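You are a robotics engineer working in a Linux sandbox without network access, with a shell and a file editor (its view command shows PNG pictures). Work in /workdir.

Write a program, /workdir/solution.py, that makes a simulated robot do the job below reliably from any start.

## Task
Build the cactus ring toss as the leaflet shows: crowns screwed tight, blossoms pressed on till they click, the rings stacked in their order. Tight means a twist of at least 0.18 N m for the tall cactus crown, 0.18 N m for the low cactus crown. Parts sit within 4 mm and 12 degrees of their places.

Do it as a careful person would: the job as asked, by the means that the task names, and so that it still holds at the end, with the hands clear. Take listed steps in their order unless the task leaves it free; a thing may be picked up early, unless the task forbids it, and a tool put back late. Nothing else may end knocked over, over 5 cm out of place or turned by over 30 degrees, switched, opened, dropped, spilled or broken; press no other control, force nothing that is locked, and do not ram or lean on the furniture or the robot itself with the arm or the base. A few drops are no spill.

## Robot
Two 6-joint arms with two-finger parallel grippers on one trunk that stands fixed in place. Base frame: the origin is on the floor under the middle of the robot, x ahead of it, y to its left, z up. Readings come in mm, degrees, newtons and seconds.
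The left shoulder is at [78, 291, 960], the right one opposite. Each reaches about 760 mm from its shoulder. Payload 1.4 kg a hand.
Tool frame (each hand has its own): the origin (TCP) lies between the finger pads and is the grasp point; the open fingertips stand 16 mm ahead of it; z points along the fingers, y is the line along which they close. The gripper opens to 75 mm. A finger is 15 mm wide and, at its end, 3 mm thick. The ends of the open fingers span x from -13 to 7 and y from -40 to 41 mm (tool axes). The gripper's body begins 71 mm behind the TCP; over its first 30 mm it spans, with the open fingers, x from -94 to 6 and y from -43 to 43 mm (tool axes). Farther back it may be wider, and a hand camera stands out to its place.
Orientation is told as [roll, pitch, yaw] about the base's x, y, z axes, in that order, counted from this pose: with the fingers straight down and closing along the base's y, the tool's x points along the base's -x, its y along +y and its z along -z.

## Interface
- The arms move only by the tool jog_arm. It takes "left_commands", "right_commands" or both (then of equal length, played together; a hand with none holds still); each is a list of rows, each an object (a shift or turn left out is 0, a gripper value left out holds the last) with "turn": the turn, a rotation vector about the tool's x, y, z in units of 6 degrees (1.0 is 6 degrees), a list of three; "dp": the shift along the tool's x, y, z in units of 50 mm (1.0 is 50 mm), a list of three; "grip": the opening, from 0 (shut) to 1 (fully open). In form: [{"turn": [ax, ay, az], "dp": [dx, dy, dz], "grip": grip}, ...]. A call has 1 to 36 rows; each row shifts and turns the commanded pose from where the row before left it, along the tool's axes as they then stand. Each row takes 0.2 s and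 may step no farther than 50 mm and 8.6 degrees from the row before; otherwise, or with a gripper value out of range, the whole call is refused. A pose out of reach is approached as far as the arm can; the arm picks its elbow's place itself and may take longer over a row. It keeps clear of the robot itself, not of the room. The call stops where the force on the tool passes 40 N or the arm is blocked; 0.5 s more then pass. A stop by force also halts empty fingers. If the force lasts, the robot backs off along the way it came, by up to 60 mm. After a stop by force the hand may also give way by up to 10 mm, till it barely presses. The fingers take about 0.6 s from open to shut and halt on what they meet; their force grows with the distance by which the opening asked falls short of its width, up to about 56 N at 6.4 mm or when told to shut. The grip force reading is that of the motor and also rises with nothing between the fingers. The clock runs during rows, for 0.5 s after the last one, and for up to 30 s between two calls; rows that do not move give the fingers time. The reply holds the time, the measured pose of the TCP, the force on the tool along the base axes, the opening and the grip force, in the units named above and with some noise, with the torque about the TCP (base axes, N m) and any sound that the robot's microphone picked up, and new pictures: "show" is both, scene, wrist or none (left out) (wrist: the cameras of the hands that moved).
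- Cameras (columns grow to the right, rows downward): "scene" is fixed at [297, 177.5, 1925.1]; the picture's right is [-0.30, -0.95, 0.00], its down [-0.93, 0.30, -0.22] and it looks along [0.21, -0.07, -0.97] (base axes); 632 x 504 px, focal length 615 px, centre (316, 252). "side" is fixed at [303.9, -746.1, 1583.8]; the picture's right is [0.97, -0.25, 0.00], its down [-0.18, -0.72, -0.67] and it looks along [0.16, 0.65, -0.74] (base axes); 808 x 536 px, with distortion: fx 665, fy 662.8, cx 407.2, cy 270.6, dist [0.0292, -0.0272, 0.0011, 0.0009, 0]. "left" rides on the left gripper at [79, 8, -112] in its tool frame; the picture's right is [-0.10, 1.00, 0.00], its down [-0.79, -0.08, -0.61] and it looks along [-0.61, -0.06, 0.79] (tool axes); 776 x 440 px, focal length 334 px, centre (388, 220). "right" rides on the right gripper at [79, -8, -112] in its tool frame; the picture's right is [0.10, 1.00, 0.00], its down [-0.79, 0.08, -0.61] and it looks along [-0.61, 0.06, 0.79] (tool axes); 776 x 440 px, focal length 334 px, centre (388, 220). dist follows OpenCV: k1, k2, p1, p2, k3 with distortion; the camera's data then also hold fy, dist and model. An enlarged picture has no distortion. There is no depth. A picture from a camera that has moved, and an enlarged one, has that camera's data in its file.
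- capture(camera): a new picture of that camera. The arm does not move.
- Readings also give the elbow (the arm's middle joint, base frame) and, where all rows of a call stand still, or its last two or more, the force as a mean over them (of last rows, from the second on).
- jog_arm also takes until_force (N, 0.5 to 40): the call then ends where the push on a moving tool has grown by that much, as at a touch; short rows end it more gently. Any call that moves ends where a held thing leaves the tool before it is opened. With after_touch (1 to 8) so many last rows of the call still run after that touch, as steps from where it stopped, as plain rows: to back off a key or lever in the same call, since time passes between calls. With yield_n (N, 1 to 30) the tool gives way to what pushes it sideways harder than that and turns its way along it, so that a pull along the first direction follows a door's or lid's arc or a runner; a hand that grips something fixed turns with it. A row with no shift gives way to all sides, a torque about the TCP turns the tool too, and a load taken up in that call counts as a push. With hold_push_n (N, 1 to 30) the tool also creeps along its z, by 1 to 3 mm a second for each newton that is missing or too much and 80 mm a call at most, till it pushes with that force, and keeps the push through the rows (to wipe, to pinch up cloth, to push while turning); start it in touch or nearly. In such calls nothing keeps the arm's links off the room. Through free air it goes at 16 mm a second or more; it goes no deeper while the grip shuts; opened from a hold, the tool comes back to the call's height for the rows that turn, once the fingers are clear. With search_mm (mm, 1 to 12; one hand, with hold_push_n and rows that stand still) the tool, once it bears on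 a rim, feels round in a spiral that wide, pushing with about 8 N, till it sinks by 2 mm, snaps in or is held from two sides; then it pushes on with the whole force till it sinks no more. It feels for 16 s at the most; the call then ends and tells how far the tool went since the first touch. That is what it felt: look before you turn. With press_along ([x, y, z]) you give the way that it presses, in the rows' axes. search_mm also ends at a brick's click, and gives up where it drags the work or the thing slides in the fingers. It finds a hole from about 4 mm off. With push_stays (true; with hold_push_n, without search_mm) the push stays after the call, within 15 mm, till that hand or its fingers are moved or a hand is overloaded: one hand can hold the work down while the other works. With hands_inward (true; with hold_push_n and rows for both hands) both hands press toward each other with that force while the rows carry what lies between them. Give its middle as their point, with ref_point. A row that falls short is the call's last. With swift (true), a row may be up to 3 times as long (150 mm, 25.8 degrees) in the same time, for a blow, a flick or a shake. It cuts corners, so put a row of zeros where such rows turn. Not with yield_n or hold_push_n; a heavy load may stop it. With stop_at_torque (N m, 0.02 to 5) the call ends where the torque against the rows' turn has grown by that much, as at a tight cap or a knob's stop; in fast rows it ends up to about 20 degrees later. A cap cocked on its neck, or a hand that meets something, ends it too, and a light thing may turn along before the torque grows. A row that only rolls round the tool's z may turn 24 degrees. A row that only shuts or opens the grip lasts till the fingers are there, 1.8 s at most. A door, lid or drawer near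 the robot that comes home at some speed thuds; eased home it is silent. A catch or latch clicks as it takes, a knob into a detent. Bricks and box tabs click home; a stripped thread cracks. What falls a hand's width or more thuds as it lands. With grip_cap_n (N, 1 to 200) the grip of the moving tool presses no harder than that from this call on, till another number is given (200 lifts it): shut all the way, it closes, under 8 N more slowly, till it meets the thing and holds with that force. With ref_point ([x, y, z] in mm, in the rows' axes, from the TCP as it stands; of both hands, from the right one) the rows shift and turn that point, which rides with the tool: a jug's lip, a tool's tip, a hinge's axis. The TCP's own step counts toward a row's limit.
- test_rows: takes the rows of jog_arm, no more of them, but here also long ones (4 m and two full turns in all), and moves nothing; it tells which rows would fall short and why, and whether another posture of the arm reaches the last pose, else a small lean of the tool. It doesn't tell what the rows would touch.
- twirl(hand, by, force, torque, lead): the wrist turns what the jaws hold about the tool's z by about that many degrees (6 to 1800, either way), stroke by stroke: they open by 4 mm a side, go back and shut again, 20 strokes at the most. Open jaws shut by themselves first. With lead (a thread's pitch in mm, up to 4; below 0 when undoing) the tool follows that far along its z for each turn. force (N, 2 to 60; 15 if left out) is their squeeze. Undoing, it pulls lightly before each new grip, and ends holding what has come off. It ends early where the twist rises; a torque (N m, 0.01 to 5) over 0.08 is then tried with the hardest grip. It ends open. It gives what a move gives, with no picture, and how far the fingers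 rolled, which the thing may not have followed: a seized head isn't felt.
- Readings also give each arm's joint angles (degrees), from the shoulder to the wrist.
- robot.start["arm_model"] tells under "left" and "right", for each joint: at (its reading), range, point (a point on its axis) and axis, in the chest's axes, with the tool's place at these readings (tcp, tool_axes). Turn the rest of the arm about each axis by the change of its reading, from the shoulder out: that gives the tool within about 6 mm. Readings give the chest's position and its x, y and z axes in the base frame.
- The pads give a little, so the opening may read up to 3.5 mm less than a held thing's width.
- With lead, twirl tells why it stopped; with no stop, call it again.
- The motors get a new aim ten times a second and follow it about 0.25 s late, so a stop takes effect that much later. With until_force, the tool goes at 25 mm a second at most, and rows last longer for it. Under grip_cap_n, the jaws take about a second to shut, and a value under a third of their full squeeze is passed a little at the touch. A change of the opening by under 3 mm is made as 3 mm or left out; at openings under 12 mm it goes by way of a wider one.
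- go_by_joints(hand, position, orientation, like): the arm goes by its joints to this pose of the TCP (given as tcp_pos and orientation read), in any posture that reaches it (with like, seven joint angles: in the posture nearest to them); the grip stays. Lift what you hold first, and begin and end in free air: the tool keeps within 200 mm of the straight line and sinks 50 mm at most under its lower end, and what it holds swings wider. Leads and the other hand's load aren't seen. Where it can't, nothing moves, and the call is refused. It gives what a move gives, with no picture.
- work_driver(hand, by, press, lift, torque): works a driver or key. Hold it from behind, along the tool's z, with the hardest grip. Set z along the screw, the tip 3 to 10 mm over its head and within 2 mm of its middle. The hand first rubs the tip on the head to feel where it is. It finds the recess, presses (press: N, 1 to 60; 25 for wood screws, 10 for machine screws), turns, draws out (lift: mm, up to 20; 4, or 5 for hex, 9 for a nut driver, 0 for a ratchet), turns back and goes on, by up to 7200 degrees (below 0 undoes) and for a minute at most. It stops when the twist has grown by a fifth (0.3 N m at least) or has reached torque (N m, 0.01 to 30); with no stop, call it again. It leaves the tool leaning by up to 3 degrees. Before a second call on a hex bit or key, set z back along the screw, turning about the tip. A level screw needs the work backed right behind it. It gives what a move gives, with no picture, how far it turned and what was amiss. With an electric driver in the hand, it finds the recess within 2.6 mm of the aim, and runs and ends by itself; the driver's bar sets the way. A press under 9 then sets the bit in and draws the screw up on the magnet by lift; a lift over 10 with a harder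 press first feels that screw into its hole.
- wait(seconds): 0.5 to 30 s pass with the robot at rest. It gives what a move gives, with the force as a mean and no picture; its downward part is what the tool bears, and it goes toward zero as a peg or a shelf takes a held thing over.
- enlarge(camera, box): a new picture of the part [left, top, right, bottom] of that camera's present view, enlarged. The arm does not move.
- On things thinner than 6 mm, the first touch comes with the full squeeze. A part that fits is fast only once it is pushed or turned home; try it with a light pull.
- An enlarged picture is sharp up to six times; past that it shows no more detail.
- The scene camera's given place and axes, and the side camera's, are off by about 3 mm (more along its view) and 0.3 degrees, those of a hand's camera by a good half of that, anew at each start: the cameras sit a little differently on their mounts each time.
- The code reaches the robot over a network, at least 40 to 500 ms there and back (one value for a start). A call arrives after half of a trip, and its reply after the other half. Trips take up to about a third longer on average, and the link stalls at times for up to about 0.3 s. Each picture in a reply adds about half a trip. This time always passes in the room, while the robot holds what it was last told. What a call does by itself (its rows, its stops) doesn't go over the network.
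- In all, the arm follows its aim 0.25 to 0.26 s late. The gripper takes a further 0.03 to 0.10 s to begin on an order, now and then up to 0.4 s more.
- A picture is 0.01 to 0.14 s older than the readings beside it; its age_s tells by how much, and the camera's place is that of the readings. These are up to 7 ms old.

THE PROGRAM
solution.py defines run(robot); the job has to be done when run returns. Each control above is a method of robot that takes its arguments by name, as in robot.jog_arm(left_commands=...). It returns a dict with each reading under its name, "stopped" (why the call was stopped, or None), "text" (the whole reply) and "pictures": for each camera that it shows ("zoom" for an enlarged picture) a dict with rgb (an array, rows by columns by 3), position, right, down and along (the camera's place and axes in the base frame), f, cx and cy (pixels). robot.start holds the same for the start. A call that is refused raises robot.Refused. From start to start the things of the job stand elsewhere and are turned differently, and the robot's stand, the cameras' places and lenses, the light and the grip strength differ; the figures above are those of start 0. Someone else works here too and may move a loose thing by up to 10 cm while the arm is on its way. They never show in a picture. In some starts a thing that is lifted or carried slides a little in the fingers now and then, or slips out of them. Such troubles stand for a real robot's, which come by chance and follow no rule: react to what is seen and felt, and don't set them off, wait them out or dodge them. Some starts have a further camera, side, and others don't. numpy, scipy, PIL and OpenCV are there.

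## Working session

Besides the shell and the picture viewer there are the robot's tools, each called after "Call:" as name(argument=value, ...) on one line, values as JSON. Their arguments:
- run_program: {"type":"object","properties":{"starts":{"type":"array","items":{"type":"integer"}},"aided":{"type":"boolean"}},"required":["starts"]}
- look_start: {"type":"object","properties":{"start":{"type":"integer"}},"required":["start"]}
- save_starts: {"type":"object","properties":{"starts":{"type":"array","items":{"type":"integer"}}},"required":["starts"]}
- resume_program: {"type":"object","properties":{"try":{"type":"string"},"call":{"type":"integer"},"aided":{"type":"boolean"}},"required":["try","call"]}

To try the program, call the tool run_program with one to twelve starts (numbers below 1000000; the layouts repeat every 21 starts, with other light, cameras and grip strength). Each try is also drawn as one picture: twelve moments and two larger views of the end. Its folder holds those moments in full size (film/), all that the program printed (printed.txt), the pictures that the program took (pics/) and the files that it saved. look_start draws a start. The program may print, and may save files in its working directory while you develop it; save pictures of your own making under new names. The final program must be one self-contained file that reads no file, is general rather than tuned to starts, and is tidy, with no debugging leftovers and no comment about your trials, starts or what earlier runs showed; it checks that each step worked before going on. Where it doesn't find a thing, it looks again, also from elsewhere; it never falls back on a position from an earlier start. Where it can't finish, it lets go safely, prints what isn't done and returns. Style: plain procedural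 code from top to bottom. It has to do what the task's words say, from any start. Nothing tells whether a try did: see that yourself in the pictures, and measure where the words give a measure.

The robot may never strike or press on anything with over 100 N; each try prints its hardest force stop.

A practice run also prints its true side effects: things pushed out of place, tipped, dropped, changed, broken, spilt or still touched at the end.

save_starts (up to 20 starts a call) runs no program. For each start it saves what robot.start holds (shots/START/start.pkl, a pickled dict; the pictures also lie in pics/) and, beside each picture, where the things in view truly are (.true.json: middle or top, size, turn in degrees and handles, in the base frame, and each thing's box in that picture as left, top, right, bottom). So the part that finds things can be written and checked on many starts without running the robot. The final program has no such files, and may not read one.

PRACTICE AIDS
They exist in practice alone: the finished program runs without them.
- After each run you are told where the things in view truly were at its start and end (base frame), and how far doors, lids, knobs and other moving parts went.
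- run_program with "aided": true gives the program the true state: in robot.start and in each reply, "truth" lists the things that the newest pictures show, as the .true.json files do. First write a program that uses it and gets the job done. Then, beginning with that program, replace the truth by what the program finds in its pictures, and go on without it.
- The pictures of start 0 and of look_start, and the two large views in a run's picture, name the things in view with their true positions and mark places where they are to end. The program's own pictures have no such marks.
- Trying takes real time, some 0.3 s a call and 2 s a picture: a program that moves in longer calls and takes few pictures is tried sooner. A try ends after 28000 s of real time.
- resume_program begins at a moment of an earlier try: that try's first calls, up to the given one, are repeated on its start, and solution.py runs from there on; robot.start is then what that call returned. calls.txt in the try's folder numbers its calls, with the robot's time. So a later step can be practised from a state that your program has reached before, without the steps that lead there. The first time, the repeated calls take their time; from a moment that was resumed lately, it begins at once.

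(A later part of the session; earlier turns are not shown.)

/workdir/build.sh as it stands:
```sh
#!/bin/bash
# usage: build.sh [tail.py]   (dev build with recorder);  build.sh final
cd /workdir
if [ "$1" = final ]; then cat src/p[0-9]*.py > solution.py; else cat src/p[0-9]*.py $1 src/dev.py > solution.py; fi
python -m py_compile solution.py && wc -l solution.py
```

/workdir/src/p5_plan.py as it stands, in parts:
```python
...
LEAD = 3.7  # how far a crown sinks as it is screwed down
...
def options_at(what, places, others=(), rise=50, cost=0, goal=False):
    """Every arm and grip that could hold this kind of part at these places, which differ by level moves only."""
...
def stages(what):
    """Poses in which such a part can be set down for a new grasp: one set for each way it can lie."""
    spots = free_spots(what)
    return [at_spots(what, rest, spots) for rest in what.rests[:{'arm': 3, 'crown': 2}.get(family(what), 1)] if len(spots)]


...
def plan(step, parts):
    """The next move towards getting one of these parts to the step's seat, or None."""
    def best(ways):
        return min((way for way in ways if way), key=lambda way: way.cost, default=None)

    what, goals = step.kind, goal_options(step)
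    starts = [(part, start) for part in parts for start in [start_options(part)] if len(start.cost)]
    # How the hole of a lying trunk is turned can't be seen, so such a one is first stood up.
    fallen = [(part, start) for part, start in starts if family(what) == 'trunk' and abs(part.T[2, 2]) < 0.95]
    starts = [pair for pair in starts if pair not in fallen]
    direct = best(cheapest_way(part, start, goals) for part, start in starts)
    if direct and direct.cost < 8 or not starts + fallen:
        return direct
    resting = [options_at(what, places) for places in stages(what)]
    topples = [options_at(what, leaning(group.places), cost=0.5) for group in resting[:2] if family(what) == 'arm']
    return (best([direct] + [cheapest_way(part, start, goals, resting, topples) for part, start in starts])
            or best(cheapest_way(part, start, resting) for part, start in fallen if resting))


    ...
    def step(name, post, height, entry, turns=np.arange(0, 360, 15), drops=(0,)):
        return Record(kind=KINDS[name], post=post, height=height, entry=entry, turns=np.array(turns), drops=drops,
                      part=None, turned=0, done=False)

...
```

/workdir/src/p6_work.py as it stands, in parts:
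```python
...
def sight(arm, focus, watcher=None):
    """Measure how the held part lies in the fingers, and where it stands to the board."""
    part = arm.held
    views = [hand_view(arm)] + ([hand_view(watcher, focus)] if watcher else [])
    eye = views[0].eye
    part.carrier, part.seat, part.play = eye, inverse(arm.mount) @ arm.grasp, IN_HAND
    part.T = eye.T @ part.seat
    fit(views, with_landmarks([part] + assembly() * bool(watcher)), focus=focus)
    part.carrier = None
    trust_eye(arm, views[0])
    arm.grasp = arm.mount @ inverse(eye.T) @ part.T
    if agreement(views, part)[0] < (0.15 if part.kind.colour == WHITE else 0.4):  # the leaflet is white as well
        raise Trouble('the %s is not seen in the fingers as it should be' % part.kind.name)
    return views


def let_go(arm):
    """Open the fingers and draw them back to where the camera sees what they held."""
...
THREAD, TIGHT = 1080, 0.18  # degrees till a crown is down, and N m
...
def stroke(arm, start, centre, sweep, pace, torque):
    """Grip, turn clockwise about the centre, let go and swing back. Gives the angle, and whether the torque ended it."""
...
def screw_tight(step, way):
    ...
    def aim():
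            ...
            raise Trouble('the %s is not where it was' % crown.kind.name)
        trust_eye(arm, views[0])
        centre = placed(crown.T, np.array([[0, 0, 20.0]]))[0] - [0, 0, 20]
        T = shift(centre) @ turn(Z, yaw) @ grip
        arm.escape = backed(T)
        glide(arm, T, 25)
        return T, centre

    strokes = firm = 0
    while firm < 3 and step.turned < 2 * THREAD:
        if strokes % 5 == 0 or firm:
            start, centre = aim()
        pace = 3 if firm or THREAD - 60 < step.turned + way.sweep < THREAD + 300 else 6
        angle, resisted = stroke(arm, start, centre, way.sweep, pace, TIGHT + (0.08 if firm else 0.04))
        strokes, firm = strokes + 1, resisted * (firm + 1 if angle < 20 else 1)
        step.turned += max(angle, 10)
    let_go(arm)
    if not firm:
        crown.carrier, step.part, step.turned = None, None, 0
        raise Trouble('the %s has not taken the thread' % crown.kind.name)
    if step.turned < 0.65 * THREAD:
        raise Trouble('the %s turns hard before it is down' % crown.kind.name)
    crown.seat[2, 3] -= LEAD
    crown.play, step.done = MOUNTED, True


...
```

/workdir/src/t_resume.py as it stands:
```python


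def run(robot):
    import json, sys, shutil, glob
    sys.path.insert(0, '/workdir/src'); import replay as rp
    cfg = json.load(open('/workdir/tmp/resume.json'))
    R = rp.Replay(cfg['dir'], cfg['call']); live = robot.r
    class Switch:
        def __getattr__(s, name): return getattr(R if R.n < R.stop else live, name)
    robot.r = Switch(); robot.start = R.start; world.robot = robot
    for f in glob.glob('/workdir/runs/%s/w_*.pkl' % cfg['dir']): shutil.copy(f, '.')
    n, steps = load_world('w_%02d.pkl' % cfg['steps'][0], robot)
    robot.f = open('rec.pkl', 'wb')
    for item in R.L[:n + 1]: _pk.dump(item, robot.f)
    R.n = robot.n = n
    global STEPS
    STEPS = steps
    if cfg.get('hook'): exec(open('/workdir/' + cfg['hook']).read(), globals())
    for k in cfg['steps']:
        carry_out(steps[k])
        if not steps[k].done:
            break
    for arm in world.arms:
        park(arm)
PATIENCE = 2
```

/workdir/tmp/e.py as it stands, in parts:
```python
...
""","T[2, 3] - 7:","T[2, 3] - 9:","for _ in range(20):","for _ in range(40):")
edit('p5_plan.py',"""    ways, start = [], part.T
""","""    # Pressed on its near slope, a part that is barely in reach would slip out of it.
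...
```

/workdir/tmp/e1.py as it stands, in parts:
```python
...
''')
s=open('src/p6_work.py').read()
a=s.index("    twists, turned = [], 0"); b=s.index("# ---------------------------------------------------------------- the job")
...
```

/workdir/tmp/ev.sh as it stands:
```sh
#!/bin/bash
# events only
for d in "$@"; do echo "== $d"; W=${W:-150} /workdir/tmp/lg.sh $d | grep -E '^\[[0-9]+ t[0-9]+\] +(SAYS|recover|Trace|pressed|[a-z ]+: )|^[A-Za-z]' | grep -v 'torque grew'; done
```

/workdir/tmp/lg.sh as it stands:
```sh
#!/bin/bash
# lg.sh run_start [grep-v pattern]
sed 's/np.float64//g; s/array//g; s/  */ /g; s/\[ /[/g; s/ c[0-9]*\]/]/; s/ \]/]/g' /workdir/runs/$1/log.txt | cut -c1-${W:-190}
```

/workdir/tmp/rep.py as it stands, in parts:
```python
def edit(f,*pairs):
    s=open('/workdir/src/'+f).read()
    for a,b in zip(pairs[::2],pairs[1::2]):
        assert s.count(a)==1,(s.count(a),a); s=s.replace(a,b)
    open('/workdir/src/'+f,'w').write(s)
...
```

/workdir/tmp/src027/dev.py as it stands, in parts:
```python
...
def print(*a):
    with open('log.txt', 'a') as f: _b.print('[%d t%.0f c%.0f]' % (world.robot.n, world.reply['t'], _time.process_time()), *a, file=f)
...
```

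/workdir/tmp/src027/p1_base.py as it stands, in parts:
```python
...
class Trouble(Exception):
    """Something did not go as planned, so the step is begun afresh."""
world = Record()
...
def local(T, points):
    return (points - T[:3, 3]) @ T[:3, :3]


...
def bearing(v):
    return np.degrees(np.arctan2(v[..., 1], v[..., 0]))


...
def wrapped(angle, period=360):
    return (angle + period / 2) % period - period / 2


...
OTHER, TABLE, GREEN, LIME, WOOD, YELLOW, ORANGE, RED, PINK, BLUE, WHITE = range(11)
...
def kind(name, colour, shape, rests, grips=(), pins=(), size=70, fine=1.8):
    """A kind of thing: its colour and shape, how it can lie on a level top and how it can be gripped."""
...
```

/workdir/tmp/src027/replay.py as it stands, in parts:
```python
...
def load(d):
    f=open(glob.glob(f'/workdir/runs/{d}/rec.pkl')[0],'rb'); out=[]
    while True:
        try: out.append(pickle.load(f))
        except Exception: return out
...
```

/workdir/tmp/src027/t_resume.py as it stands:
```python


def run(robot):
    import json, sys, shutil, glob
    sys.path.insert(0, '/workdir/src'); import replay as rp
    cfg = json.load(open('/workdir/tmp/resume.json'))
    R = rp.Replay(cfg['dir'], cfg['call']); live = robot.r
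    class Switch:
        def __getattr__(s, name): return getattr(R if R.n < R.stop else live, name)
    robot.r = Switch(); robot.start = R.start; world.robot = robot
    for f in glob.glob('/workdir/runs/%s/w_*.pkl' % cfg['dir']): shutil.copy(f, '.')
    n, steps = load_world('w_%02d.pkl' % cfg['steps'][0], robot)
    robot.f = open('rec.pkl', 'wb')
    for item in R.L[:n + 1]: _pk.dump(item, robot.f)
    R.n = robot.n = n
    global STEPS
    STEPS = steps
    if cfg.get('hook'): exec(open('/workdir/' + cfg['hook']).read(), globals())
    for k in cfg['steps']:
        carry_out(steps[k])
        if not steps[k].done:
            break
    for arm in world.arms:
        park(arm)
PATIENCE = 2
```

```bash
cd /workdir; for s in 63 64 79; do echo == $s; W=170 tmp/lg.sh 028_start$s | grep -E 'take|STOOD|sight|trouble|SAYS'; done
```

```text
== 63
[54 t100] take left cactus arm [490.6 252.4 738.5] y10 t5 s1 -> stage [469.2 196.1 741.3] y42 t6 s0 cost 10.2
[66 t146] sight slip [-1.8 0.3 -0.2 -0.7 -0.1 0.4] part-board [164.3 206.5 61.5] up [-42.7 -38.2] 
[74 t160] take right cactus arm [460. 160. 738.4] y36 t48 s-7 -> stage [741.7 -215.8 729.5] y55 t40 s12 cost 7.0
[86 t196] sight slip [-0.4 -0.4 0.4 0.6 -0.3 0.1] part-board [-248.1 -61.7 46.5] up [-9.1 7.8] 
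[91 t204] STOOD 0.81 [3.5 5.5 3.9 -31.2 7.7 1.7]
[94 t210] take right cactus arm [726. -178. 757.9] y63 t54 s-14 -> stage [466.6 -46. 741.3] y102 t6 s0 cost 13.2
[107 t243] sight slip [12.8 1.5 1.7 -2.4 0.3 2.5] part-board [-89.7 207.7 58.1] up [-9.7 56.5] 
[115 t262] take left cactus arm [445.8 -11.7 738.9] y-78 t5 s-0 -> stage [513.7 196.7 741.3] y66 t6 s0 cost 9.7
[129 t295] sight slip [0.7 0.4 -1.4 -1.3 0.3 0.3] part-board [164.5 163.6 60.7] up [-23.7 -52.2] 
[136 t310] take right cactus arm [520. 160. 738.4] y66 t48 s0 -> stage [526.2 -214.4 729.5] y97 t42 s12 cost 5.1
[148 t344] sight slip [-0.2 -0.1 0. -0.6 0.6 0.2] part-board [-248.6 152.4 47.6] up [-12.2 -2.5] 
[153 t352] STOOD 0.96 [1.5 -1.6 -1.5 -2.8 -1.5 0.1]
[156 t358] take right cactus arm [500. -220. 755.4] y1 t42 s3 -> stage [666.2 -334.4 729.5] y1 t42 s3 cost 3.2
[168 t383] sight slip [-3. 0.5 -1.7 0.5 -0.8 -0.2] part-board [-367.1 11.6 50.2] up [-12.4 -2.2] 
[173 t391] STOOD 0.22 [1.9 -2.4 2. -8. -1.7 11.]
[176 t398] take right cactus arm [645.6 -379.1 739.] y-4 t37 s-1 -> stage [526.6 -194. 741.3] y-12 t38 s0 cost 11.1
[187 t419] SAYS ['stopped in row 7 (right hand): the held thing left the tool; the commanded pose is now the measured one']
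[187 t422] trouble: stopped in row 7 (right hand): the held thing left the tool; the commanded pose is now the measured one
== 64
[47 t96] take right cactus arm [552.8 295.1 749.9] y33 t62 s39 -> stage [666.2 -314.4 728.3] y60 t43 s10 cost 10.9
[59 t158] sight slip [-2.3 0.8 0.9 -0.2 -0.4 -0.2] part-board [350.2 87.1 45.9] up [-11.9 -1.1] 
[64 t166] STOOD 0.97 [-0.4 1.6 2.9 -14.9 -12.6 -0.2]
[67 t172] take right cactus arm [636.8 -314.5 744.6] y-23 t33 s-4 -> stage [541.7 -204.2 728.3] y26 t17 s6 cost 3.7
[78 t195] sight slip [-3.6 2.5 -1.9 -0.7 -2.3 -2.3] part-board [232.6 -29.8 49.2] up [-11.3 -7.3] 
[83 t203] STOOD 0.66 [-0.5 -1.8 -0.1 -0.8 -1.4 1.2]
[86 t208] take right cactus arm [520. -220. 754.3] y28 t24 s3 -> stage [586.2 -305.6 728.3] y-20 t24 s3 cost 3.3
[95 t229] sight slip [2.3 0.9 0.8 0.1 -0. -2.8] part-board [333.4 11.8 50.2] up [-11.9 3.1] 
[100 t238] STOOD 0.96 [-0.4 -1.7 -4.8 2.5 -0.2 -0.5]
[103 t244] take right cactus arm [560. -300. 754.3] y-3 t30 s-3 -> stage [546.2 -214.4 728.3] y21 t30 s-3 cost 3.2
[115 t267] sight slip [-2.2 0.2 -0.7 0.1 -0.1 1.6] part-board [243.7 -25.4 51.1] up [-11.3 -3.] 
[120 t276] STOOD 0.96 [5.1 3.3 -1.4 26.2 -7.2 2.2]
[123 t282] take right cactus arm [516.4 -231. 749.9] y55 t23 s5 -> stage [586.2 -305.6 728.3] y-36 t7 s-6 cost 3.8
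[133 t305] sight slip [-1.4 -0.8 -2.3 0.5 -0.7 1.6] part-board [333.9 14.8 51.3] up [-12.3 2.7] 
[138 t313] STOOD 0.31 [-19.6 -25. 3.3 14.4 9.2 -12.5]
[141 t319] take right cactus arm [540.9 -337.8 737.1] y51 t48 s6 -> stage [541.7 -204.2 728.3] y-55 t40 s-12 cost 6.8
[150 t346] sight slip [0.1 0.6 -0.7 -0.1 -0.5 0.4] part-board [233.3 -34.5 46.2] up [-9.1 -7.3] 
[155 t354] STOOD 0.53 [21.6 -27.2 -2.8 13.4 4.9 -17.7]
[159 t364] take right cactus arm [542.7 -259.2 737.4] y106 t30 s-7 -> stage [375.5 150.9 728.3] y58 t58 s12 cost 7.1
[172 t396] sight slip [0.5 -0.4 -0.6 0.6 0.6 -1.5] part-board [-121.5 -201.7 49.] up [10.8 -2.9] 
[177 t404] STOOD 0.16 [-13.8 -21.9 -4.6 -1.9 2.5 8.7]
== 79
[49 t94] take left cactus arm [307. 166.4 732.7] y-123 t4 s1 -> stage [393.8 365.4 735.7] y168 t4 s0 cost 10.9
[60 t139] sight slip [-0.7 1. -1.1 -0.4 -2.6 -0.9] part-board [-230.3 -76.1 62.1] up [11.1 56.2] 
[67 t152] take right cactus arm [201.5 122.2 732.2] y-175 t10 s8 -> stage [394.9 7.1 735.7] y73 t10 s8 cost 12.4
[78 t179] sight slip [-1.6 -0.7 -1.2 -2.3 0.9 0.8] part-board [130.5 -83.4 60.4] up [-33.1 46.8] 
[85 t193] take left cactus arm [360. 20. 732.8] y-54 t6 s0 -> stage [383.1 109.2 735.7] y18 t6 s0 cost 11.3
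[97 t218] sight slip [0.2 0.8 -0.9 -1.8 0.2 0.2] part-board [27.7 -91.8 60.8] up [-54.6 -17.4] 
[104 t233] take right cactus arm [360. 80. 732.8] y18 t48 s0 -> stage [273.4 163.2 723.9] y145 t42 s12 cost 5.3
[113 t259] sight slip [-0. -0. 1.1 -0.2 0.9 0.3] part-board [-31.6 -202. 47.5] up [-5.1 -10.6] 
[118 t267] STOOD 0.96 [2.6 -0.1 -0.7 -1.8 -2.2 -0.1]
[122 t277] take right cactus arm [260. 140. 749.9] y68 t24 s-3 -> stage [386.2 14.4 723.9] y-4 t24 s-3 cost 3.4
[132 t303] sight slip [1.7 -0.3 0.4 0.3 1.1 0.9] part-board [118.8 -92.3 46.9] up [-10.7 2.6] 
[137 t311] STOOD 0.50 [-0.2 -2.3 -7.1 15.3 10.8 -1.8]
[140 t320] take right cactus arm [349.7 11.9 751.2] y24 t40 s14 -> stage [313.4 163.2 723.9] y68 t24 s-3 cost 3.7
[152 t348] sight slip [-1. 0.1 -0.5 0.9 1.4 0.3] part-board [-28.9 -160.1 48.1] up [-6.2 -8.6] 
[157 t355] STOOD 0.81 [-1.3 -2.5 -3.1 -0.4 1.4 1.3]
[161 t365] take right cactus arm [300. 140. 749.9] y52 t24 s3 -> stage [351.7 45.5 723.9] y100 t24 s3 cost 3.4
[171 t390] sight slip [-0.2 0.9 -0.1 -1. -0.2 -1.] part-board [89.1 -125.6 47.8] up [4.2 -11.5] 
[176 t398] STOOD 0.71 [-0.5 0.6 -1.7 -3.1 8. -3.4]
```

```bash
cd /workdir; python - <<'E'
import sys; sys.path.insert(0,'tmp'); from rep import *
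edit('p5_plan.py',"""    resting = [options_at(what, places) for places in stages(what)]
""","""    # Only the cactus arm has a third way to rest: stood up, where it rocks and may fall.
    resting = [options_at(what, places, cost=2 * (i == 2)) for i, places in enumerate(stages(what))]
""")
E
cat > tmp/st.py <<'E'
import sys,re,glob
for d in sorted(glob.glob('runs/%s_start*'%sys.argv[1])):
    L=open(d+'/log.txt').read()
    for k in (6,7):
        m=re.search(r'STEP %d .*?(STEP|END)'%k,L,re.S)
        if not m: continue
        s=re.findall(r"stroke (-?\d+) (\w+) (\d) board \S+ z \[(.*)\]",m.group(0))
        if s: print(d[9:],k,len(s),'sum',sum(int(x[0]) for x in s),'last',' '.join(x[0]+x[1][0] for x in s[-7:]),'z',s[0][3].split(',')[-1],s[-1][3].split(',')[-1])
E
python tmp/st.py 027; tail -5 runs/027_start68/printed.txt | cut -c1-600; ls runs/027_start68
```

```text
start64 6 17 sum 1090 last 80F 80F 80F 12T 30T 4T 0T z '142.0' '137.7'
start64 7 40 sum 1076 last 29F 29F 29F 28F -0T 0T 5T z  '93.4'  '89.7'
start67 6 15 sum 1093 last 90F 89F 90F 89F 3T 18T -1T z '141.0' '137.4'
start67 7 33 sum 1159 last 40F 12T 5T 39F 0T 11T 10T z  '93.1'  '88.3'
start68 6 18 sum 1131 last 75F 75F 74F 54T 32T -0T 0T z '141.3' '137.6'
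start68 7 36 sum 763 last 13T 29F 8T 29F 8T 9T 13T z  '93.7'  '90.6'
start69 6 17 sum 1108 last 79F 79F 79F 77F 0T 0T 1T z '141.3' '137.9'
start69 7 30 sum 1102 last 40F 40F 40F 40F 16T 7T 7T z  '93.2'  '88.7'
start71 6 18 sum 1111 last 74F 74F 74F 73F 1T 1T 0T z '141.3' '138.0'
start71 7 41 sum 1111 last 4T 29F 29F 28F 2T 20T 16T z  '93.6'  '89.7'
start72 6 17 sum 1100 last 75F 74F 74F 74F 60T 0T 0T z '141.8' '138.2'
start72 7 40 sum 1124 last 30F 30F 30F 29F 5T 15T 6T z  '93.6'  '89.8'
start74 6 16 sum 1096 last 79F 79F 79F 79F 66T 0T 0T z '141.3' '137.9'
start74 7 39 sum 1108 last 30F 30F 29T 29F 27T 7T -1T z  '93.7'  '89.6'
start76 6 16 sum 1096 last 84F 85F 84F 83F 1T 2T 0T z '141.5' '138.2'
start76 7 37 sum 826 last 9T 29F 10T 29F 8T 12T 2T z  '93.8'  '90.1'
start79 6 16 sum 1118 last 85F 85F 85F 84F 0T 14T 2T z '141.7' '138.6'
start79 7 37 sum 1144 last 34F 23T 7T 33F -1T 2T 1T z  '94.0'  '90.4'
start81 6 17 sum 1106 last 79F 79F 79F 77F -0T 0T -0T z '141.9' '137.6'
start81 7 39 sum 1085 last 30F 30F 29F 29F 1T 3T 9T z  '93.5'  '89.8'
start82 6 18 sum 1102 last 69F 69F 69F 69F 49T 12T 0T z '141.8' '138.4'
start82 7 40 sum 1103 last 30F 30F 29F 29F 8T 13T 0T z  '93.7'  '89.8'
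[1070 t2193 c318] END 0 1 2 3 4 5 6 7 8 9 10 11 12 13 14 rss ['194044', '180128']
calls.txt
film
film.png
log.txt
o
pics
printed.txt
rec.pkl
solution.py
w_00.pkl
w_01.pkl
w_02.pkl
w_03.pkl
w_04.pkl
w_05.pkl
w_06.pkl
w_07.pkl
w_08.pkl
w_09.pkl
w_10.pkl
w_11.pkl
w_12.pkl
w_13.pkl
w_14.pkl
w_map.pkl
```

```bash
cd /workdir; python - <<'E'
import re,glob
for d in sorted(glob.glob('runs/027_start*')):
    L=open(d+'/log.txt').read()
    m=re.search(r'STEP 7 .*?(STEP|END)',L,re.S)
    if not m: continue
    s=re.findall(r"stroke (-?\d+) (\w+) (\d) board",m.group(0)); p=re.findall(r'strokes (.*)',m.group(0))
    if s: print(d[9:],p[-1],' '.join(x[0]+('T' if x[1][0]=='T' else '')+('s' if x[2]=='3' else '') for x in s))
E
grep -n "stroke" runs/027_start68/log.txt | tail -14 | cut -c1-100; cat tmp/calls.py
```

```text
start64 left y10 t42 s0 30.0 29 29 29 29 29 29 29 29 29 29 29 29 29 29 29 29 29 29 29 29 29 29 29 29 29 28 29 29 29 29 29 29 29 29 29 29s 28s -0Ts 0Ts 5Ts
start67 left y20 t84 s0 40.0 40 40 40 40 40 40 40 40 40 40 40 40 40 40 40 40 40 41 41 40 40 40 40 40 40 40s 40s 12Ts 5Ts 39s 0Ts 11Ts 10Ts
start68 right y10 t42 s0 30.0 29 29 9T 29s 9T 29s 7T 29s 29 29 29 9T 29s 29 12T 28s 28 28 7T 29s 28 12T 29s 29 8T 28s 6T 29s 29 13T 29s 8T 29s 8T 9Ts 13Ts
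start69 left y10 t78 s-0 40.0 39 40 39 39 40 40 40 39 39 40 40 40 40 39 39 40 40 40 39 40 40 40 40 40 40 40s 40s 16Ts 7Ts 7Ts
start71 right y10 t48 s0 30.0 30 29 29 29 29 30 30 30 30 30 30 30 30 29 29 29 30 30 29 30 30 30 30 30 30 30 30 29 30 29 7T 29s 28 29 4T 29s 29s 28s 2Ts 20Ts 16Ts
start72 left y5 t42 s0 30.0 30 30 30 30 30 29 29 30 30 29 30 29 29 29 30 29 29 30 30 30 30 30 30 30 29 29 30 30 30 30 29 30 30 30 30s 30s 29s 5Ts 15Ts 6Ts
start74 left y10 t36 s-0 30.0 30 29 30 30 30 29 30 29 30 30 30 30 30 30 30 30 30 30 30 30 30 30 30 30 30 30 30 30 30 30 30 30 30 30 29Ts 29s 27Ts 7Ts -1Ts
start76 right y20 t36 s0 30.0 29 30 29 11T 29s 29 29 30 29 29 29 13T 29s 29 29 7T 29s 28 29 29 12T 29s 18T 28s 10T 29s 5T 29s 13T 29s 9T 29s 10T 29s 8T 12Ts 2Ts
start79 right y75 t36 s0 35.0 34 34 34 35 35 35 35 35 34 35 35 35 35 35 35 35 35 35 35 35 35 35 34 35 35 35 35 35 35 35s 34s 23Ts 7Ts 33s -1Ts 2Ts 1Ts
start81 left y10 t42 s-0 30.0 30 30 30 30 30 30 29 30 30 30 30 29 30 30 30 30 30 30 29 30 30 30 30 29 30 29 30 30 29 30 30 30 30 30 29s 29s 1Ts 3Ts 9Ts
start82 right y5 t48 s0 30.0 29 30 30 29 29 29 29 29 29 29 30 30 29 29 29 30 29 29 29 29 29 29 29 29 29 29 30 29 29 29 29 30 29 30 30s 29s 29s 8Ts 13Ts 0Ts
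235:[696 t1449 c215]    stroke 29 False 3 board -89.6 z ['138.2', '91.2']
236:[700 t1457 c215]    stroke 29 False 6 board -89.6 z ['138.2', '91.2']
238:[704 t1462 c215]    stroke 8 True 6 board -89.6 z ['138.2', '91.2']
240:[711 t1475 c217]    stroke 28 False 3 board -89.6 z ['138.2', '91.3']
242:[715 t1480 c217]    stroke 6 True 6 board -89.6 z ['138.2', '91.3']
244:[722 t1492 c218]    stroke 29 False 3 board -89.7 z ['138.1', '90.9']
245:[726 t1499 c218]    stroke 29 False 6 board -89.7 z ['138.1', '90.9']
247:[730 t1505 c218]    stroke 13 True 6 board -89.7 z ['138.1', '90.9']
249:[737 t1517 c219]    stroke 29 False 3 board -89.7 z ['138.3', '90.9']
251:[741 t1523 c219]    stroke 8 True 6 board -89.7 z ['138.3', '90.9']
253:[748 t1534 c220]    stroke 29 False 3 board -89.7 z ['138.2', '90.5']
255:[752 t1539 c221]    stroke 8 True 6 board -89.7 z ['138.2', '90.5']
258:[759 t1548 c222]    stroke 9 True 3 board -89.7 z ['138.1', '90.8']
261:[766 t1556 c223]    stroke 13 True 3 board -89.7 z ['138.2', '90.6']
import sys; sys.path[:0]=['src']; from replay import *
import re
d=sys.argv[1]; L=load(d)
for n in range(int(sys.argv[2]),int(sys.argv[3])+1):
    name,kw,r=L[n]; k={a:(len(b) if 'commands' in a else b) for a,b in kw.items()}
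    if name in('capture','enlarge'): print(n,name,kw.get('camera')); continue
    h=sys.argv[4]
    print(n,name,k if name=='jog_arm' else '',r.get('t'),r.get(h+'_tcp_pos'),r.get(h+'_orientation'),'F',r.get(h+'_ft_force'),r.get(h+'_joint angles'),r.get(h+'_opening'),[l for l in r.get('text',str(r)).split('\n') if not re.match(r'(t:|left_|right_|chest|left joints|right joints|taken|enlarged|stops so)', l)])
```

```bash
cd /workdir; cat > tmp/tq.py <<'E'
import sys,re,glob; sys.path[:0]=['src']; from replay import *
for d in sys.argv[3:]:
    T=open('runs/'+d+'/log.txt').read(); L=load(d)
    m=re.search(r'STEP %s .*?(STEP|END)'%sys.argv[1],T,re.S).group(0); h=re.findall(r'strokes (\w+)',m)[-1]
    s=re.findall(r"\[(\d+) [^\n]*stroke (-?\d+) (\w+) (\d) board (\S+)",m); out=[]
    for n,a,r,p,b in s[-int(sys.argv[2]):]:
        n=int(n); k=max(i for i in range(n-4,n) if 'stop_at_torque' in L[i][1]); tx=L[k][2]['stopped'] or ''
        row=re.search(r'row (\d+)',tx); g=re.search(r'grew[^\d]*([\d.]+)',tx)
        out.append('%s%s%s(r%s/%d g%s q%.2f>%.2f b%s)'%(a,r[0],p,row and row.group(1) or '',len(L[k][1][h+'_commands']),g and g.group(1) or '',L[k-1][2][h+'_ft_torque'][2],L[k][2][h+'_ft_torque'][2],b))
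    print(d[4:],*out)
print(tx)
E
python tmp/tq.py 7 6 027_start64 027_start67 027_start68 027_start71 027_start72 027_start76 027_start79 027_start82; python tmp/tq.py 6 5 027_start64 027_start67 027_start68 027_start82
```

```text
start64 29F6(r/7 g q-0.03>0.09 b-90.9) 29F3(r/12 g q0.06>0.08 b-91.0) 28F3(r/12 g q-0.07>0.41 b-91.0) -0T3(r3/12 g q-0.16>-0.08 b-91.0) 0T3(r3/12 g q0.01>0.09 b-91.0) 5T3(r5/12 g q-0.04>-0.08 b-91.2)
start67 12T3(r7/15 g q-0.03>-0.21 b-81.2) 5T3(r5/15 g q0.14>-0.26 b-81.3) 39F3(r/15 g q0.00>0.25 b-81.3) 0T3(r3/15 g q-0.06>0.01 b-81.4) 11T3(r7/15 g q0.06>-0.39 b-81.5) 10T3(r7/15 g q-0.20>-0.08 b-81.4)
start68 29F3(r/12 g q0.08>0.18 b-89.7) 8T6(r4/7 g q-0.12>-0.05 b-89.7) 29F3(r/12 g q-0.02>0.18 b-89.7) 8T6(r4/7 g q-0.04>-0.08 b-89.7) 9T3(r7/12 g q-0.06>0.00 b-89.7) 13T3(r7/12 g q0.05>0.07 b-89.7)
start71 29F3(r/12 g q-0.04>0.20 b-87.1) 29F3(r/12 g q-0.04>0.22 b-87.1) 28F3(r/12 g q-0.01>0.21 b-87.1) 2T3(r3/12 g q-0.01>0.02 b-87.1) 20T3(r9/12 g q-0.01>-0.11 b-87.5) 16T3(r8/12 g q0.05>-0.07 b-88.0)
start72 30F3(r/12 g q-0.05>0.08 b-96.5) 30F3(r/12 g q0.07>0.08 b-96.7) 29F3(r/12 g q-0.08>0.27 b-96.7) 5T3(r5/12 g q-0.16>-0.02 b-96.7) 15T3(r7/12 g q0.01>-0.13 b-96.7) 6T3(r6/12 g q0.01>-0.11 b-96.6)
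start76 29F3(r/12 g q0.00>0.20 b-83.0) 10T6(r4/7 g q-0.08>0.00 b-83.0) 29F3(r/12 g q-0.04>0.18 b-83.2) 8T6(r4/7 g q0.00>-0.01 b-83.2) 12T3(r7/12 g q-0.05>0.01 b-83.1) 2T3(r4/12 g q-0.06>0.10 b-83.1)
start79 23T3(r9/13 g q0.02>-0.06 b-92.6) 7T3(r6/13 g q-0.09>-0.07 b-92.7) 33F3(r/13 g q0.04>0.26 b-92.8) -1T3(r3/13 g q-0.06>-0.02 b-92.8) 2T3(r4/13 g q0.08>0.03 b-94.5) 1T3(r3/13 g q0.03>0.05 b-94.6)
start82 30F3(r/12 g q-0.07>0.11 b-92.6) 29F3(r/12 g q0.04>0.19 b-92.7) 29F3(r/12 g q-0.09>0.15 b-92.7) 8T3(r6/12 g q-0.12>-0.11 b-92.7) 13T3(r7/12 g q0.14>0.02 b-92.8) 0T3(r3/12 g q-0.10>-0.02 b-93.1)
stopped in row 3 (right hand): the torque grew by the amount asked; the commanded pose is now the measured one
start64 80F3(r/28 g q-0.05>0.05 b-90.1) 12T3(r9/28 g q-0.06>0.00 b-90.1) 30T3(r13/28 g q0.01>-0.06 b-91.0) 4T3(r6/28 g q-0.04>0.01 b-91.4) 0T3(r3/28 g q0.02>-0.01 b-91.3)
start67 90F6(r/22 g q-0.02>0.16 b-80.7) 89F3(r/32 g q-0.05>0.15 b-80.7) 3T3(r4/32 g q-0.06>0.01 b-80.7) 18T3(r11/32 g q0.06>-0.05 b-80.8) -1T3(r3/32 g q0.03>-0.01 b-80.9)
start68 74F3(r/27 g q-0.06>0.14 b-89.9) 54T3(r19/27 g q-0.07>-0.06 b-89.9) 32T3(r14/27 g q0.06>-0.13 b-90.1) -0T3(r3/27 g q-0.07>-0.01 b-90.2) 0T3(r3/27 g q0.02>0.03 b-89.9)
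start82 69F6(r/16 g q-0.04>0.12 b-92.0) 69F3(r/25 g q-0.05>0.05 b-92.0) 49T3(r17/25 g q0.03>-0.05 b-92.3) 12T3(r9/25 g q0.09>-0.01 b-92.5) 0T3(r3/25 g q0.01>0.00 b-92.7)
stopped in row 3 (left hand): the torque grew by the amount asked; the commanded pose is now the measured one
```

```bash
cd /workdir; python - <<'E'
import sys; sys.path.insert(0,'tmp'); from rep import *
s=open('src/p6_work.py').read()
a=s.index("    strokes = firm = 0\n"); b=s.index("    crown.seat[2, 3] -= LEAD")
s=s[:a]+'''    # The joints' friction can feign a rise in torque, so a stop near the thread's end is put to the proof: a short
    # stroke has to meet a far higher torque or take the board along, which needs about twice what is asked.
    start, centre = aim()
    strokes, stops, proof, tight = 0, 0, False, False
    while not tight and step.turned < 2 * THREAD:
        left, before = THREAD - 60 - step.turned, bearing(world.board.T[:3, 0])
        sweep, torque = (8, TIGHT + 0.27) if proof else (min(way.sweep, max(left, 25)), TIGHT + 0.06)
        angle, resisted = stroke(arm, start, centre, sweep, 6 if left > 25 else 3, torque)
        strokes, stops, step.turned = strokes + 1, stops + (resisted and left < 25), step.turned + max(angle, 8)
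        if resisted or left < 25 or strokes % 5 == 0:
            start, centre = aim()
        along = wrapped(before - bearing(world.board.T[:3, 0]))
        tight = along > (1.5 if left < 25 else 5) or proof and resisted or stops > 10
        proof = resisted and left < 25
    let_go(arm)
    sunk = step.height - local(world.board.T, crown.T[:3, 3])[2]
    if not tight:
        crown.carrier, step.part, step.turned = None, None, 0
        raise Trouble('the %s has not taken the thread' % crown.kind.name)
    if sunk < LEAD / 3:
        raise Trouble('the %s turns hard before it is down' % crown.kind.name)
'''+s[b:]
open('src/p6_work.py','w').write(s)
E
W=200 tmp/lg.sh 027_start64 | grep -B14 -A3 "not seen in the fingers" | cut -c1-170;  W=200 tmp/lg.sh 027_start71 | grep -B30 -A12 "does not go on" | grep -v "fit eyes" | cut -c1-150
```

```text
[834 t1771] fit eyes [0. -0. 0.4 -0.1 0.1 0.1] [0.7 0.9 -0.1 0.1 0. 0.] pink blossom 0.73
[834 t1771] sight slip [0.5 0.1 -0.3 -0.2 0.6 0.2] part-board [-105.9 -1.1 199.6] up [0.3 -0.2] ['0.97', '0.00']
[836 t1774] SAYS ['heard: snap']
[836 t1779] pressed True
[840 t1783] fit eyes [0. 0.9 -0.6 -0. -0.1 0.1] [0.8 -0. 0.7 0.2 0.1 -0.] board 0.00
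[840 t1783] on post pink blossom [-0.6 -0.2 2.1 -1. 2.4 -0.] 0.71
[840 t1783] STEP 9 yellow blossom
[843 t1799] survey 1 things 17 board (([569.3, 34.7]), (-90.5)) [('short trunk', (0.75)), ('pink blossom', (0.71))]
[844 t1799] take left yellow blossom [311.7 -33.7 729.3] y-59 t41 s0 -> GOAL [569.2 19.8 847.5] y-31 t42 s-0 cost 4.2
[847 t1809] fit eyes [0.4 0.3 -0.3 -0.2 -0.1 -0.1] yellow blossom 0.91
[853 t1821] held 23.5
[857 t1831] fit eyes [0.6 0. 0.5 -0.1 0.1 0.1] [1.1 0.4 -0.4 0.1 -0.1 -0.] yellow blossom 0.49
[857 t1831] sight slip [-2.3 -1. 0.9 -1.5 0.3 1.4] part-board [17.7 4.1 153.7] up [-0.7 -2.2] ['0.95', '0.90']
[860 t1836] fit eyes [0.5 0.4 -0.5 0. 0.1 0.1] [1. 0.1 -0.3 0.1 -0.1 -0.] yellow blossom 0.39
[860 t1836] yellow blossom: the yellow blossom is not seen in the fingers as it should be
[864 t1849] fit eyes [-0.9 -0.8 -0.8 -0.1 0.1 0.] yellow blossom 0.47
[864 t1849] sight slip [1.2 0.3 -0. -1.5 4. 1.1] part-board [57.8 -147.2 50.8] up [2.2 -3.6] 
[871 t1864] survey 2 things 17 board (([569.3, 34.8]), (-90.5)) [('short trunk', (0.75)), ('pink blossom', (0.71))]
[582 t1372] survey 1 things 17 board (([647.1, -100.6]), (-86.8)) []
[583 t1372] take left low crown [404.3 81. 732.9] y-30 t15 s-15 -> GOAL [647.9 -115.6 810.4] y-27 t90 s0 cost 5.9
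[593 t1395] held 33.3
[598 t1412] sight slip [-2. 0.5 -2.4 0. 4.8 -0.1] part-board [13.9 1.8 122.2] up [5.4 -2.] ['0.00', '0.77']
[601 t1417] sight slip [-0.4 -0.2 0.1 0. 0.8 0.] part-board [15.5 0.7 108.2] up [1.7 -0.5] ['0.00', '0.58']
[607 t1426] lower to 92.7 False lag [1. -1.5 8.3 -0.3 0. -0.2] F [-9.1, 7.6, 6.4]
[609 t1426] sight slip [-0.3 -0.3 0.1 -0.1 1.6 -1.] part-board [16.2 1.3 100.8] up [1.9 0.5] ['0.00', '0.46']
[618 t1464] felt [2.5 0.9 5.4 -0.6 -0.3 0.6]
[619 t1465] lower to 92.7 False lag [1.8 1.5 12.5 -0.5 -0.1 0.6] F [-3.5, 2.8, 3.5]
[621 t1465] sight slip [0.1 0.4 -0.2 0.1 0.3 0.8] part-board [12.8 1.9 104.3] up [-0.3 -0.5] ['0.00', '0.45']
[631 t1503] felt [1.2 0.4 5.1 -0.4 0. 0.6]
[632 t1504] lower to 92.7 False lag [1.3 0.3 13.7 -0.4 -0. 0.6] F [-4.4, 2.5, 2.8]
[634 t1504] sight slip [-0. 0.1 -0.1 0. 0.8 0.1] part-board [14.8 0.9 104.5] up [0.7 -0.1] ['0.00', '0.51']
[639 t1512] lower to 92.7 False lag [1. -0.7 15.2 -0.8 -0.4 0.2] F [-6.1, 5.8, 4.4]
[641 t1512] sight slip [0.4 -0.1 -0.4 -0. -0.4 -0.2] part-board [15.7 0.6 107.1] up [-0.5 1.2] ['0.00', '0.47']
[651 t1551] felt [1.6 -0.5 5.5 -0.6 0.1 0.4]
[652 t1552] lower to 92.7 False lag [1.9 -0.4 13.5 -0.6 0.1 0.5] F [-1.5, 1.5, 1.6]
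[654 t1552] sight slip [-0.2 0. 0.2 0. -0.2 0.3] part-board [15.6 1.4 105.4] up [-0.3 0.3] ['0.00', '0.45']
[664 t1590] felt [1.8 0.6 5.7 -0.6 0. 0.3]
[665 t1591] lower to 92.7 False lag [1.8 0.7 13.1 -0.6 0. 0.3] F [-2.7, 2.3, 1.8]
[667 t1591] sight slip [0. -0.2 -0. -0.1 -0.2 -0.4] part-board [14.2 1.6 104.9] up [0.1 0.9] ['0.00', '0.44']
[667 t1591] low crown: the low crown does not go on
[671 t1611] sight slip [-0.2 0.3 0.3 0.1 1.2 0.6] part-board [-79.6 -240.5 61.9] up [51.8 -24.4] 
[677 t1628] survey 1 things 17 board (([647.1, -100.7]), (-86.8)) []
[678 t1628] take right low crown [420. -40. 733.2] y156 t18 s0 -> GOAL [647.9 -115.6 810.4] y3 t72 s-0 cost 4.6
[686 t1649] held 33.3
[691 t1667] sight slip [-0.4 -0. -0.8 -0.4 0.6 1.4] part-board [14.3 -0.5 118.5] up [1.3 -1.6] ['0.00', '0.76']
[694 t1672] sight slip [-0.1 0. -1.1 -0.1 0.2 0.2] part-board [13.9 -3.1 108.2] up [0.5 -0.4] ['0.83', '0.80']
[698 t1680] lower to 92.7 False lag [1.2 0.5 8.7 0.2 -0.5 -0.1] F [-2.9, -1.5, 3.2]
```

```bash
cd /workdir; python - <<'E'
import sys; sys.path.insert(0,'tmp'); from rep import *
edit('p6_work.py',"(0.15 if part.kind.colour == WHITE else 0.4)","(0.15 if part.kind.colour == WHITE else 0.3)")
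E
cat tmp/resume.json; grep -E "STEP [678]" runs/027_start68/log.txt; grep -n "strokes" runs/027_start68/log.txt; tail -2 runs/027_start68/calls.txt | cut -c1-200
```

```text
{"dir":"022_start10","call":169,"steps":[6],"hook":"tmp/h_screw.py"}
[388 t784 c168] STEP 6 tall crown
[536 t1154 c188] STEP 7 low crown
[768 t1560 c223] STEP 8 pink blossom
151:[441 t908 c181]  strokes left y15 t48 s-0 75.0
195:[571 t1233 c196]  strokes right y10 t42 s0 30.0
1069 2192.6 s jog_arm
1070 2192.8 s capture
```

```bash
cd /workdir; echo '{"dir":"027_start68","call":536,"steps":[7]}' > tmp/resume.json; ./build.sh src/t_resume.py
```

```text
2274 solution.py
```

Call:
resume_program(try="027_start68", call=536)

```text
start 68: the program ran to its end; ended at 1746 s after 372 calls; force stops 0; side effects: none; picture: runs/029_start68/film.png
truly, at the start (base frame, mm): game board middle [605.0, -70.0, 795.0], turned -90.0 degrees; long trunk piece middle [455.0, 34.0, 740.0], turned -171.0 degrees; cactus arm middle [765.0, 126.0, 734.0], turned -113.0 degrees; short trunk piece middle [441.0, -21.0, 731.0], turned -174.0 degrees; cactus arm middle [536.0, 230.0, 760.0], turned 4.0 degrees; long trunk piece middle [659.0, -504.0, 740.0], turned 82.0 degrees; cactus arm middle [517.0, 335.0, 734.0], turned 164.0 degrees; barrel cactus middle [428.0, 181.0, 752.0], turned 86.0 degrees; toss ring middle [607.0, -423.0, 725.0], turned -45.0 degrees; toss ring middle [463.0, -344.0, 725.0], turned -11.0 degrees; toss ring middle [621.0, -296.0, 725.0], turned -81.0 degrees; toss ring middle [357.0, -317.0, 725.0], turned 173.0 degrees; tall cactus crown middle [460.0, -107.0, 737.0], turned 149.0 degrees; cactus blossom middle [359.0, -107.0, 727.0], turned 65.0 degrees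; low cactus crown middle [458.0, -481.0, 737.0], turned 169.0 degrees; cactus blossom middle [456.0, -203.0, 727.0], turned 85.0 degrees
truly, at the end (base frame, mm): game board middle [599.0, -68.0, 795.0], turned -92.0 degrees; long trunk piece middle [602.0, 37.0, 764.0], turned 177.0 degrees; cactus arm middle [601.0, 16.0, 863.0], turned -95.0 degrees; short trunk piece middle [602.0, 36.0, 821.0], turned 177.0 degrees; cactus arm middle [595.0, -104.0, 815.0], turned -98.0 degrees; long trunk piece middle [598.0, -83.0, 764.0], turned 88.0 degrees; cactus arm middle [603.0, 57.0, 815.0], turned 88.0 degrees; barrel cactus middle [428.0, 181.0, 752.0], turned 86.0 degrees; toss ring middle [607.0, -423.0, 725.0], turned -45.0 degrees; toss ring middle [463.0, -344.0, 725.0], turned -11.0 degrees; toss ring middle [621.0, -296.0, 725.0], turned -81.0 degrees; toss ring middle [357.0, -317.0, 725.0], turned 173.0 degrees; tall cactus crown middle [602.0, 37.0, 890.0], turned 149.0 degrees; cactus blossom middle [359.0, -107.0, 727.0], turned 65.0 degrees; low cactus crown middle [598.0, -83.0, 830.0], turned 127.0 degrees; cactus blossom middle [456.0, -203.0, 727.0], turned 85.0 degrees
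[908 t1746 c71] END 7 rss ['277412', '269536']
```

```bash
cd /workdir; python tmp/st.py 029; python tmp/tq.py 7 14 029_start68 | tr ')' '\n'; W=120 tmp/lg.sh 029_start68 | grep stroke | awk '{printf "%s%s ",$4,substr($5,1,1)}'
```

```text
start68 7 57 sum 1102 last 0T 6F 3T 5F 22F -0T 4T z  '93.9'  '89.3'
start68 11T6(r4/7 g q0.00>0.02 b-89.9
 10T3(r6/10 g q-0.02>-0.05 b-90.1
 7F3(r/4 g q0.04>0.16 b-90.1
 18T3(r8/10 g q0.01>0.03 b-90.0
 7F3(r/4 g q0.03>0.19 b-90.2
 13T3(r7/10 g q-0.06>0.04 b-90.2
 6F3(r/4 g q0.04>0.35 b-90.2
 0T3(r3/10 g q-0.06>0.03 b-90.2
 6F3(r/4 g q-0.03>0.30 b-90.2
 3T3(r4/10 g q0.01>-0.03 b-90.3
 5F3(r/4 g q0.02>0.38 b-90.4
 22F3(r/10 g q0.14>0.44 b-90.6
 -0T3(r3/10 g q-0.03>0.00 b-90.9
 4T3(r4/4 g q0.03>-0.02 b-91.0

stopped in row 4 (right hand
: the torque grew by the amount asked; the commanded pose is now the measured one
righty 29F 29F 29F 30F 30F 30F 29F 29F 29F 30F 29F 29F 29F 29F 30F 9T 29F 29F 7T 10T 29F 8T 29F 9T 29F 28F 29F 10T 28F 28F 29F 29F 8T 28F 10T 28F 13T 9T 10T 29F 9T 29F 8T 11T 10T 7F 18T 7F 13T 6F 0T 6F 3T 5F 22F -0T 4T 
```

```bash
cd /workdir; for d in runs/024_start* runs/027_start*; do echo "$(basename $d) takes $(grep -c ' take ' $d/log.txt) slips: $(grep -E ': stopped in row.*held thing' $d/log.txt | sed 's/.*\] //; s/:.*//' | tr '\n' ',')"; done; tmp/ev.sh 027_start76 027_start79 027_start81 | grep -v -E "snap|pressed" | cut -c1-130
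```

```text
024_start10 takes 22 slips: 
024_start23 takes 26 slips: 
024_start28 takes 5 slips: 
024_start3 takes 12 slips: 
024_start33 takes 18 slips: 
024_start35 takes 18 slips: 
027_start63 takes 24 slips: cactus arm,cactus arm,cactus arm,
027_start64 takes 22 slips: 
027_start67 takes 20 slips: cactus arm,
027_start68 takes 17 slips: 
027_start69 takes 22 slips: cactus arm,
027_start71 takes 20 slips: 
027_start72 takes 19 slips: 
027_start74 takes 20 slips: 
027_start76 takes 19 slips: 
027_start79 takes 27 slips: 
027_start81 takes 19 slips: 
027_start82 takes 25 slips: cactus arm,
== 027_start76
[542 t1167] low crown: the low crown is not where it was
== 027_start79
[954 t2012] yellow blossom: the fingers did not close on the yellow blossom
== 027_start81
[297 t568] short trunk: the fingers did not close on the short trunk
```

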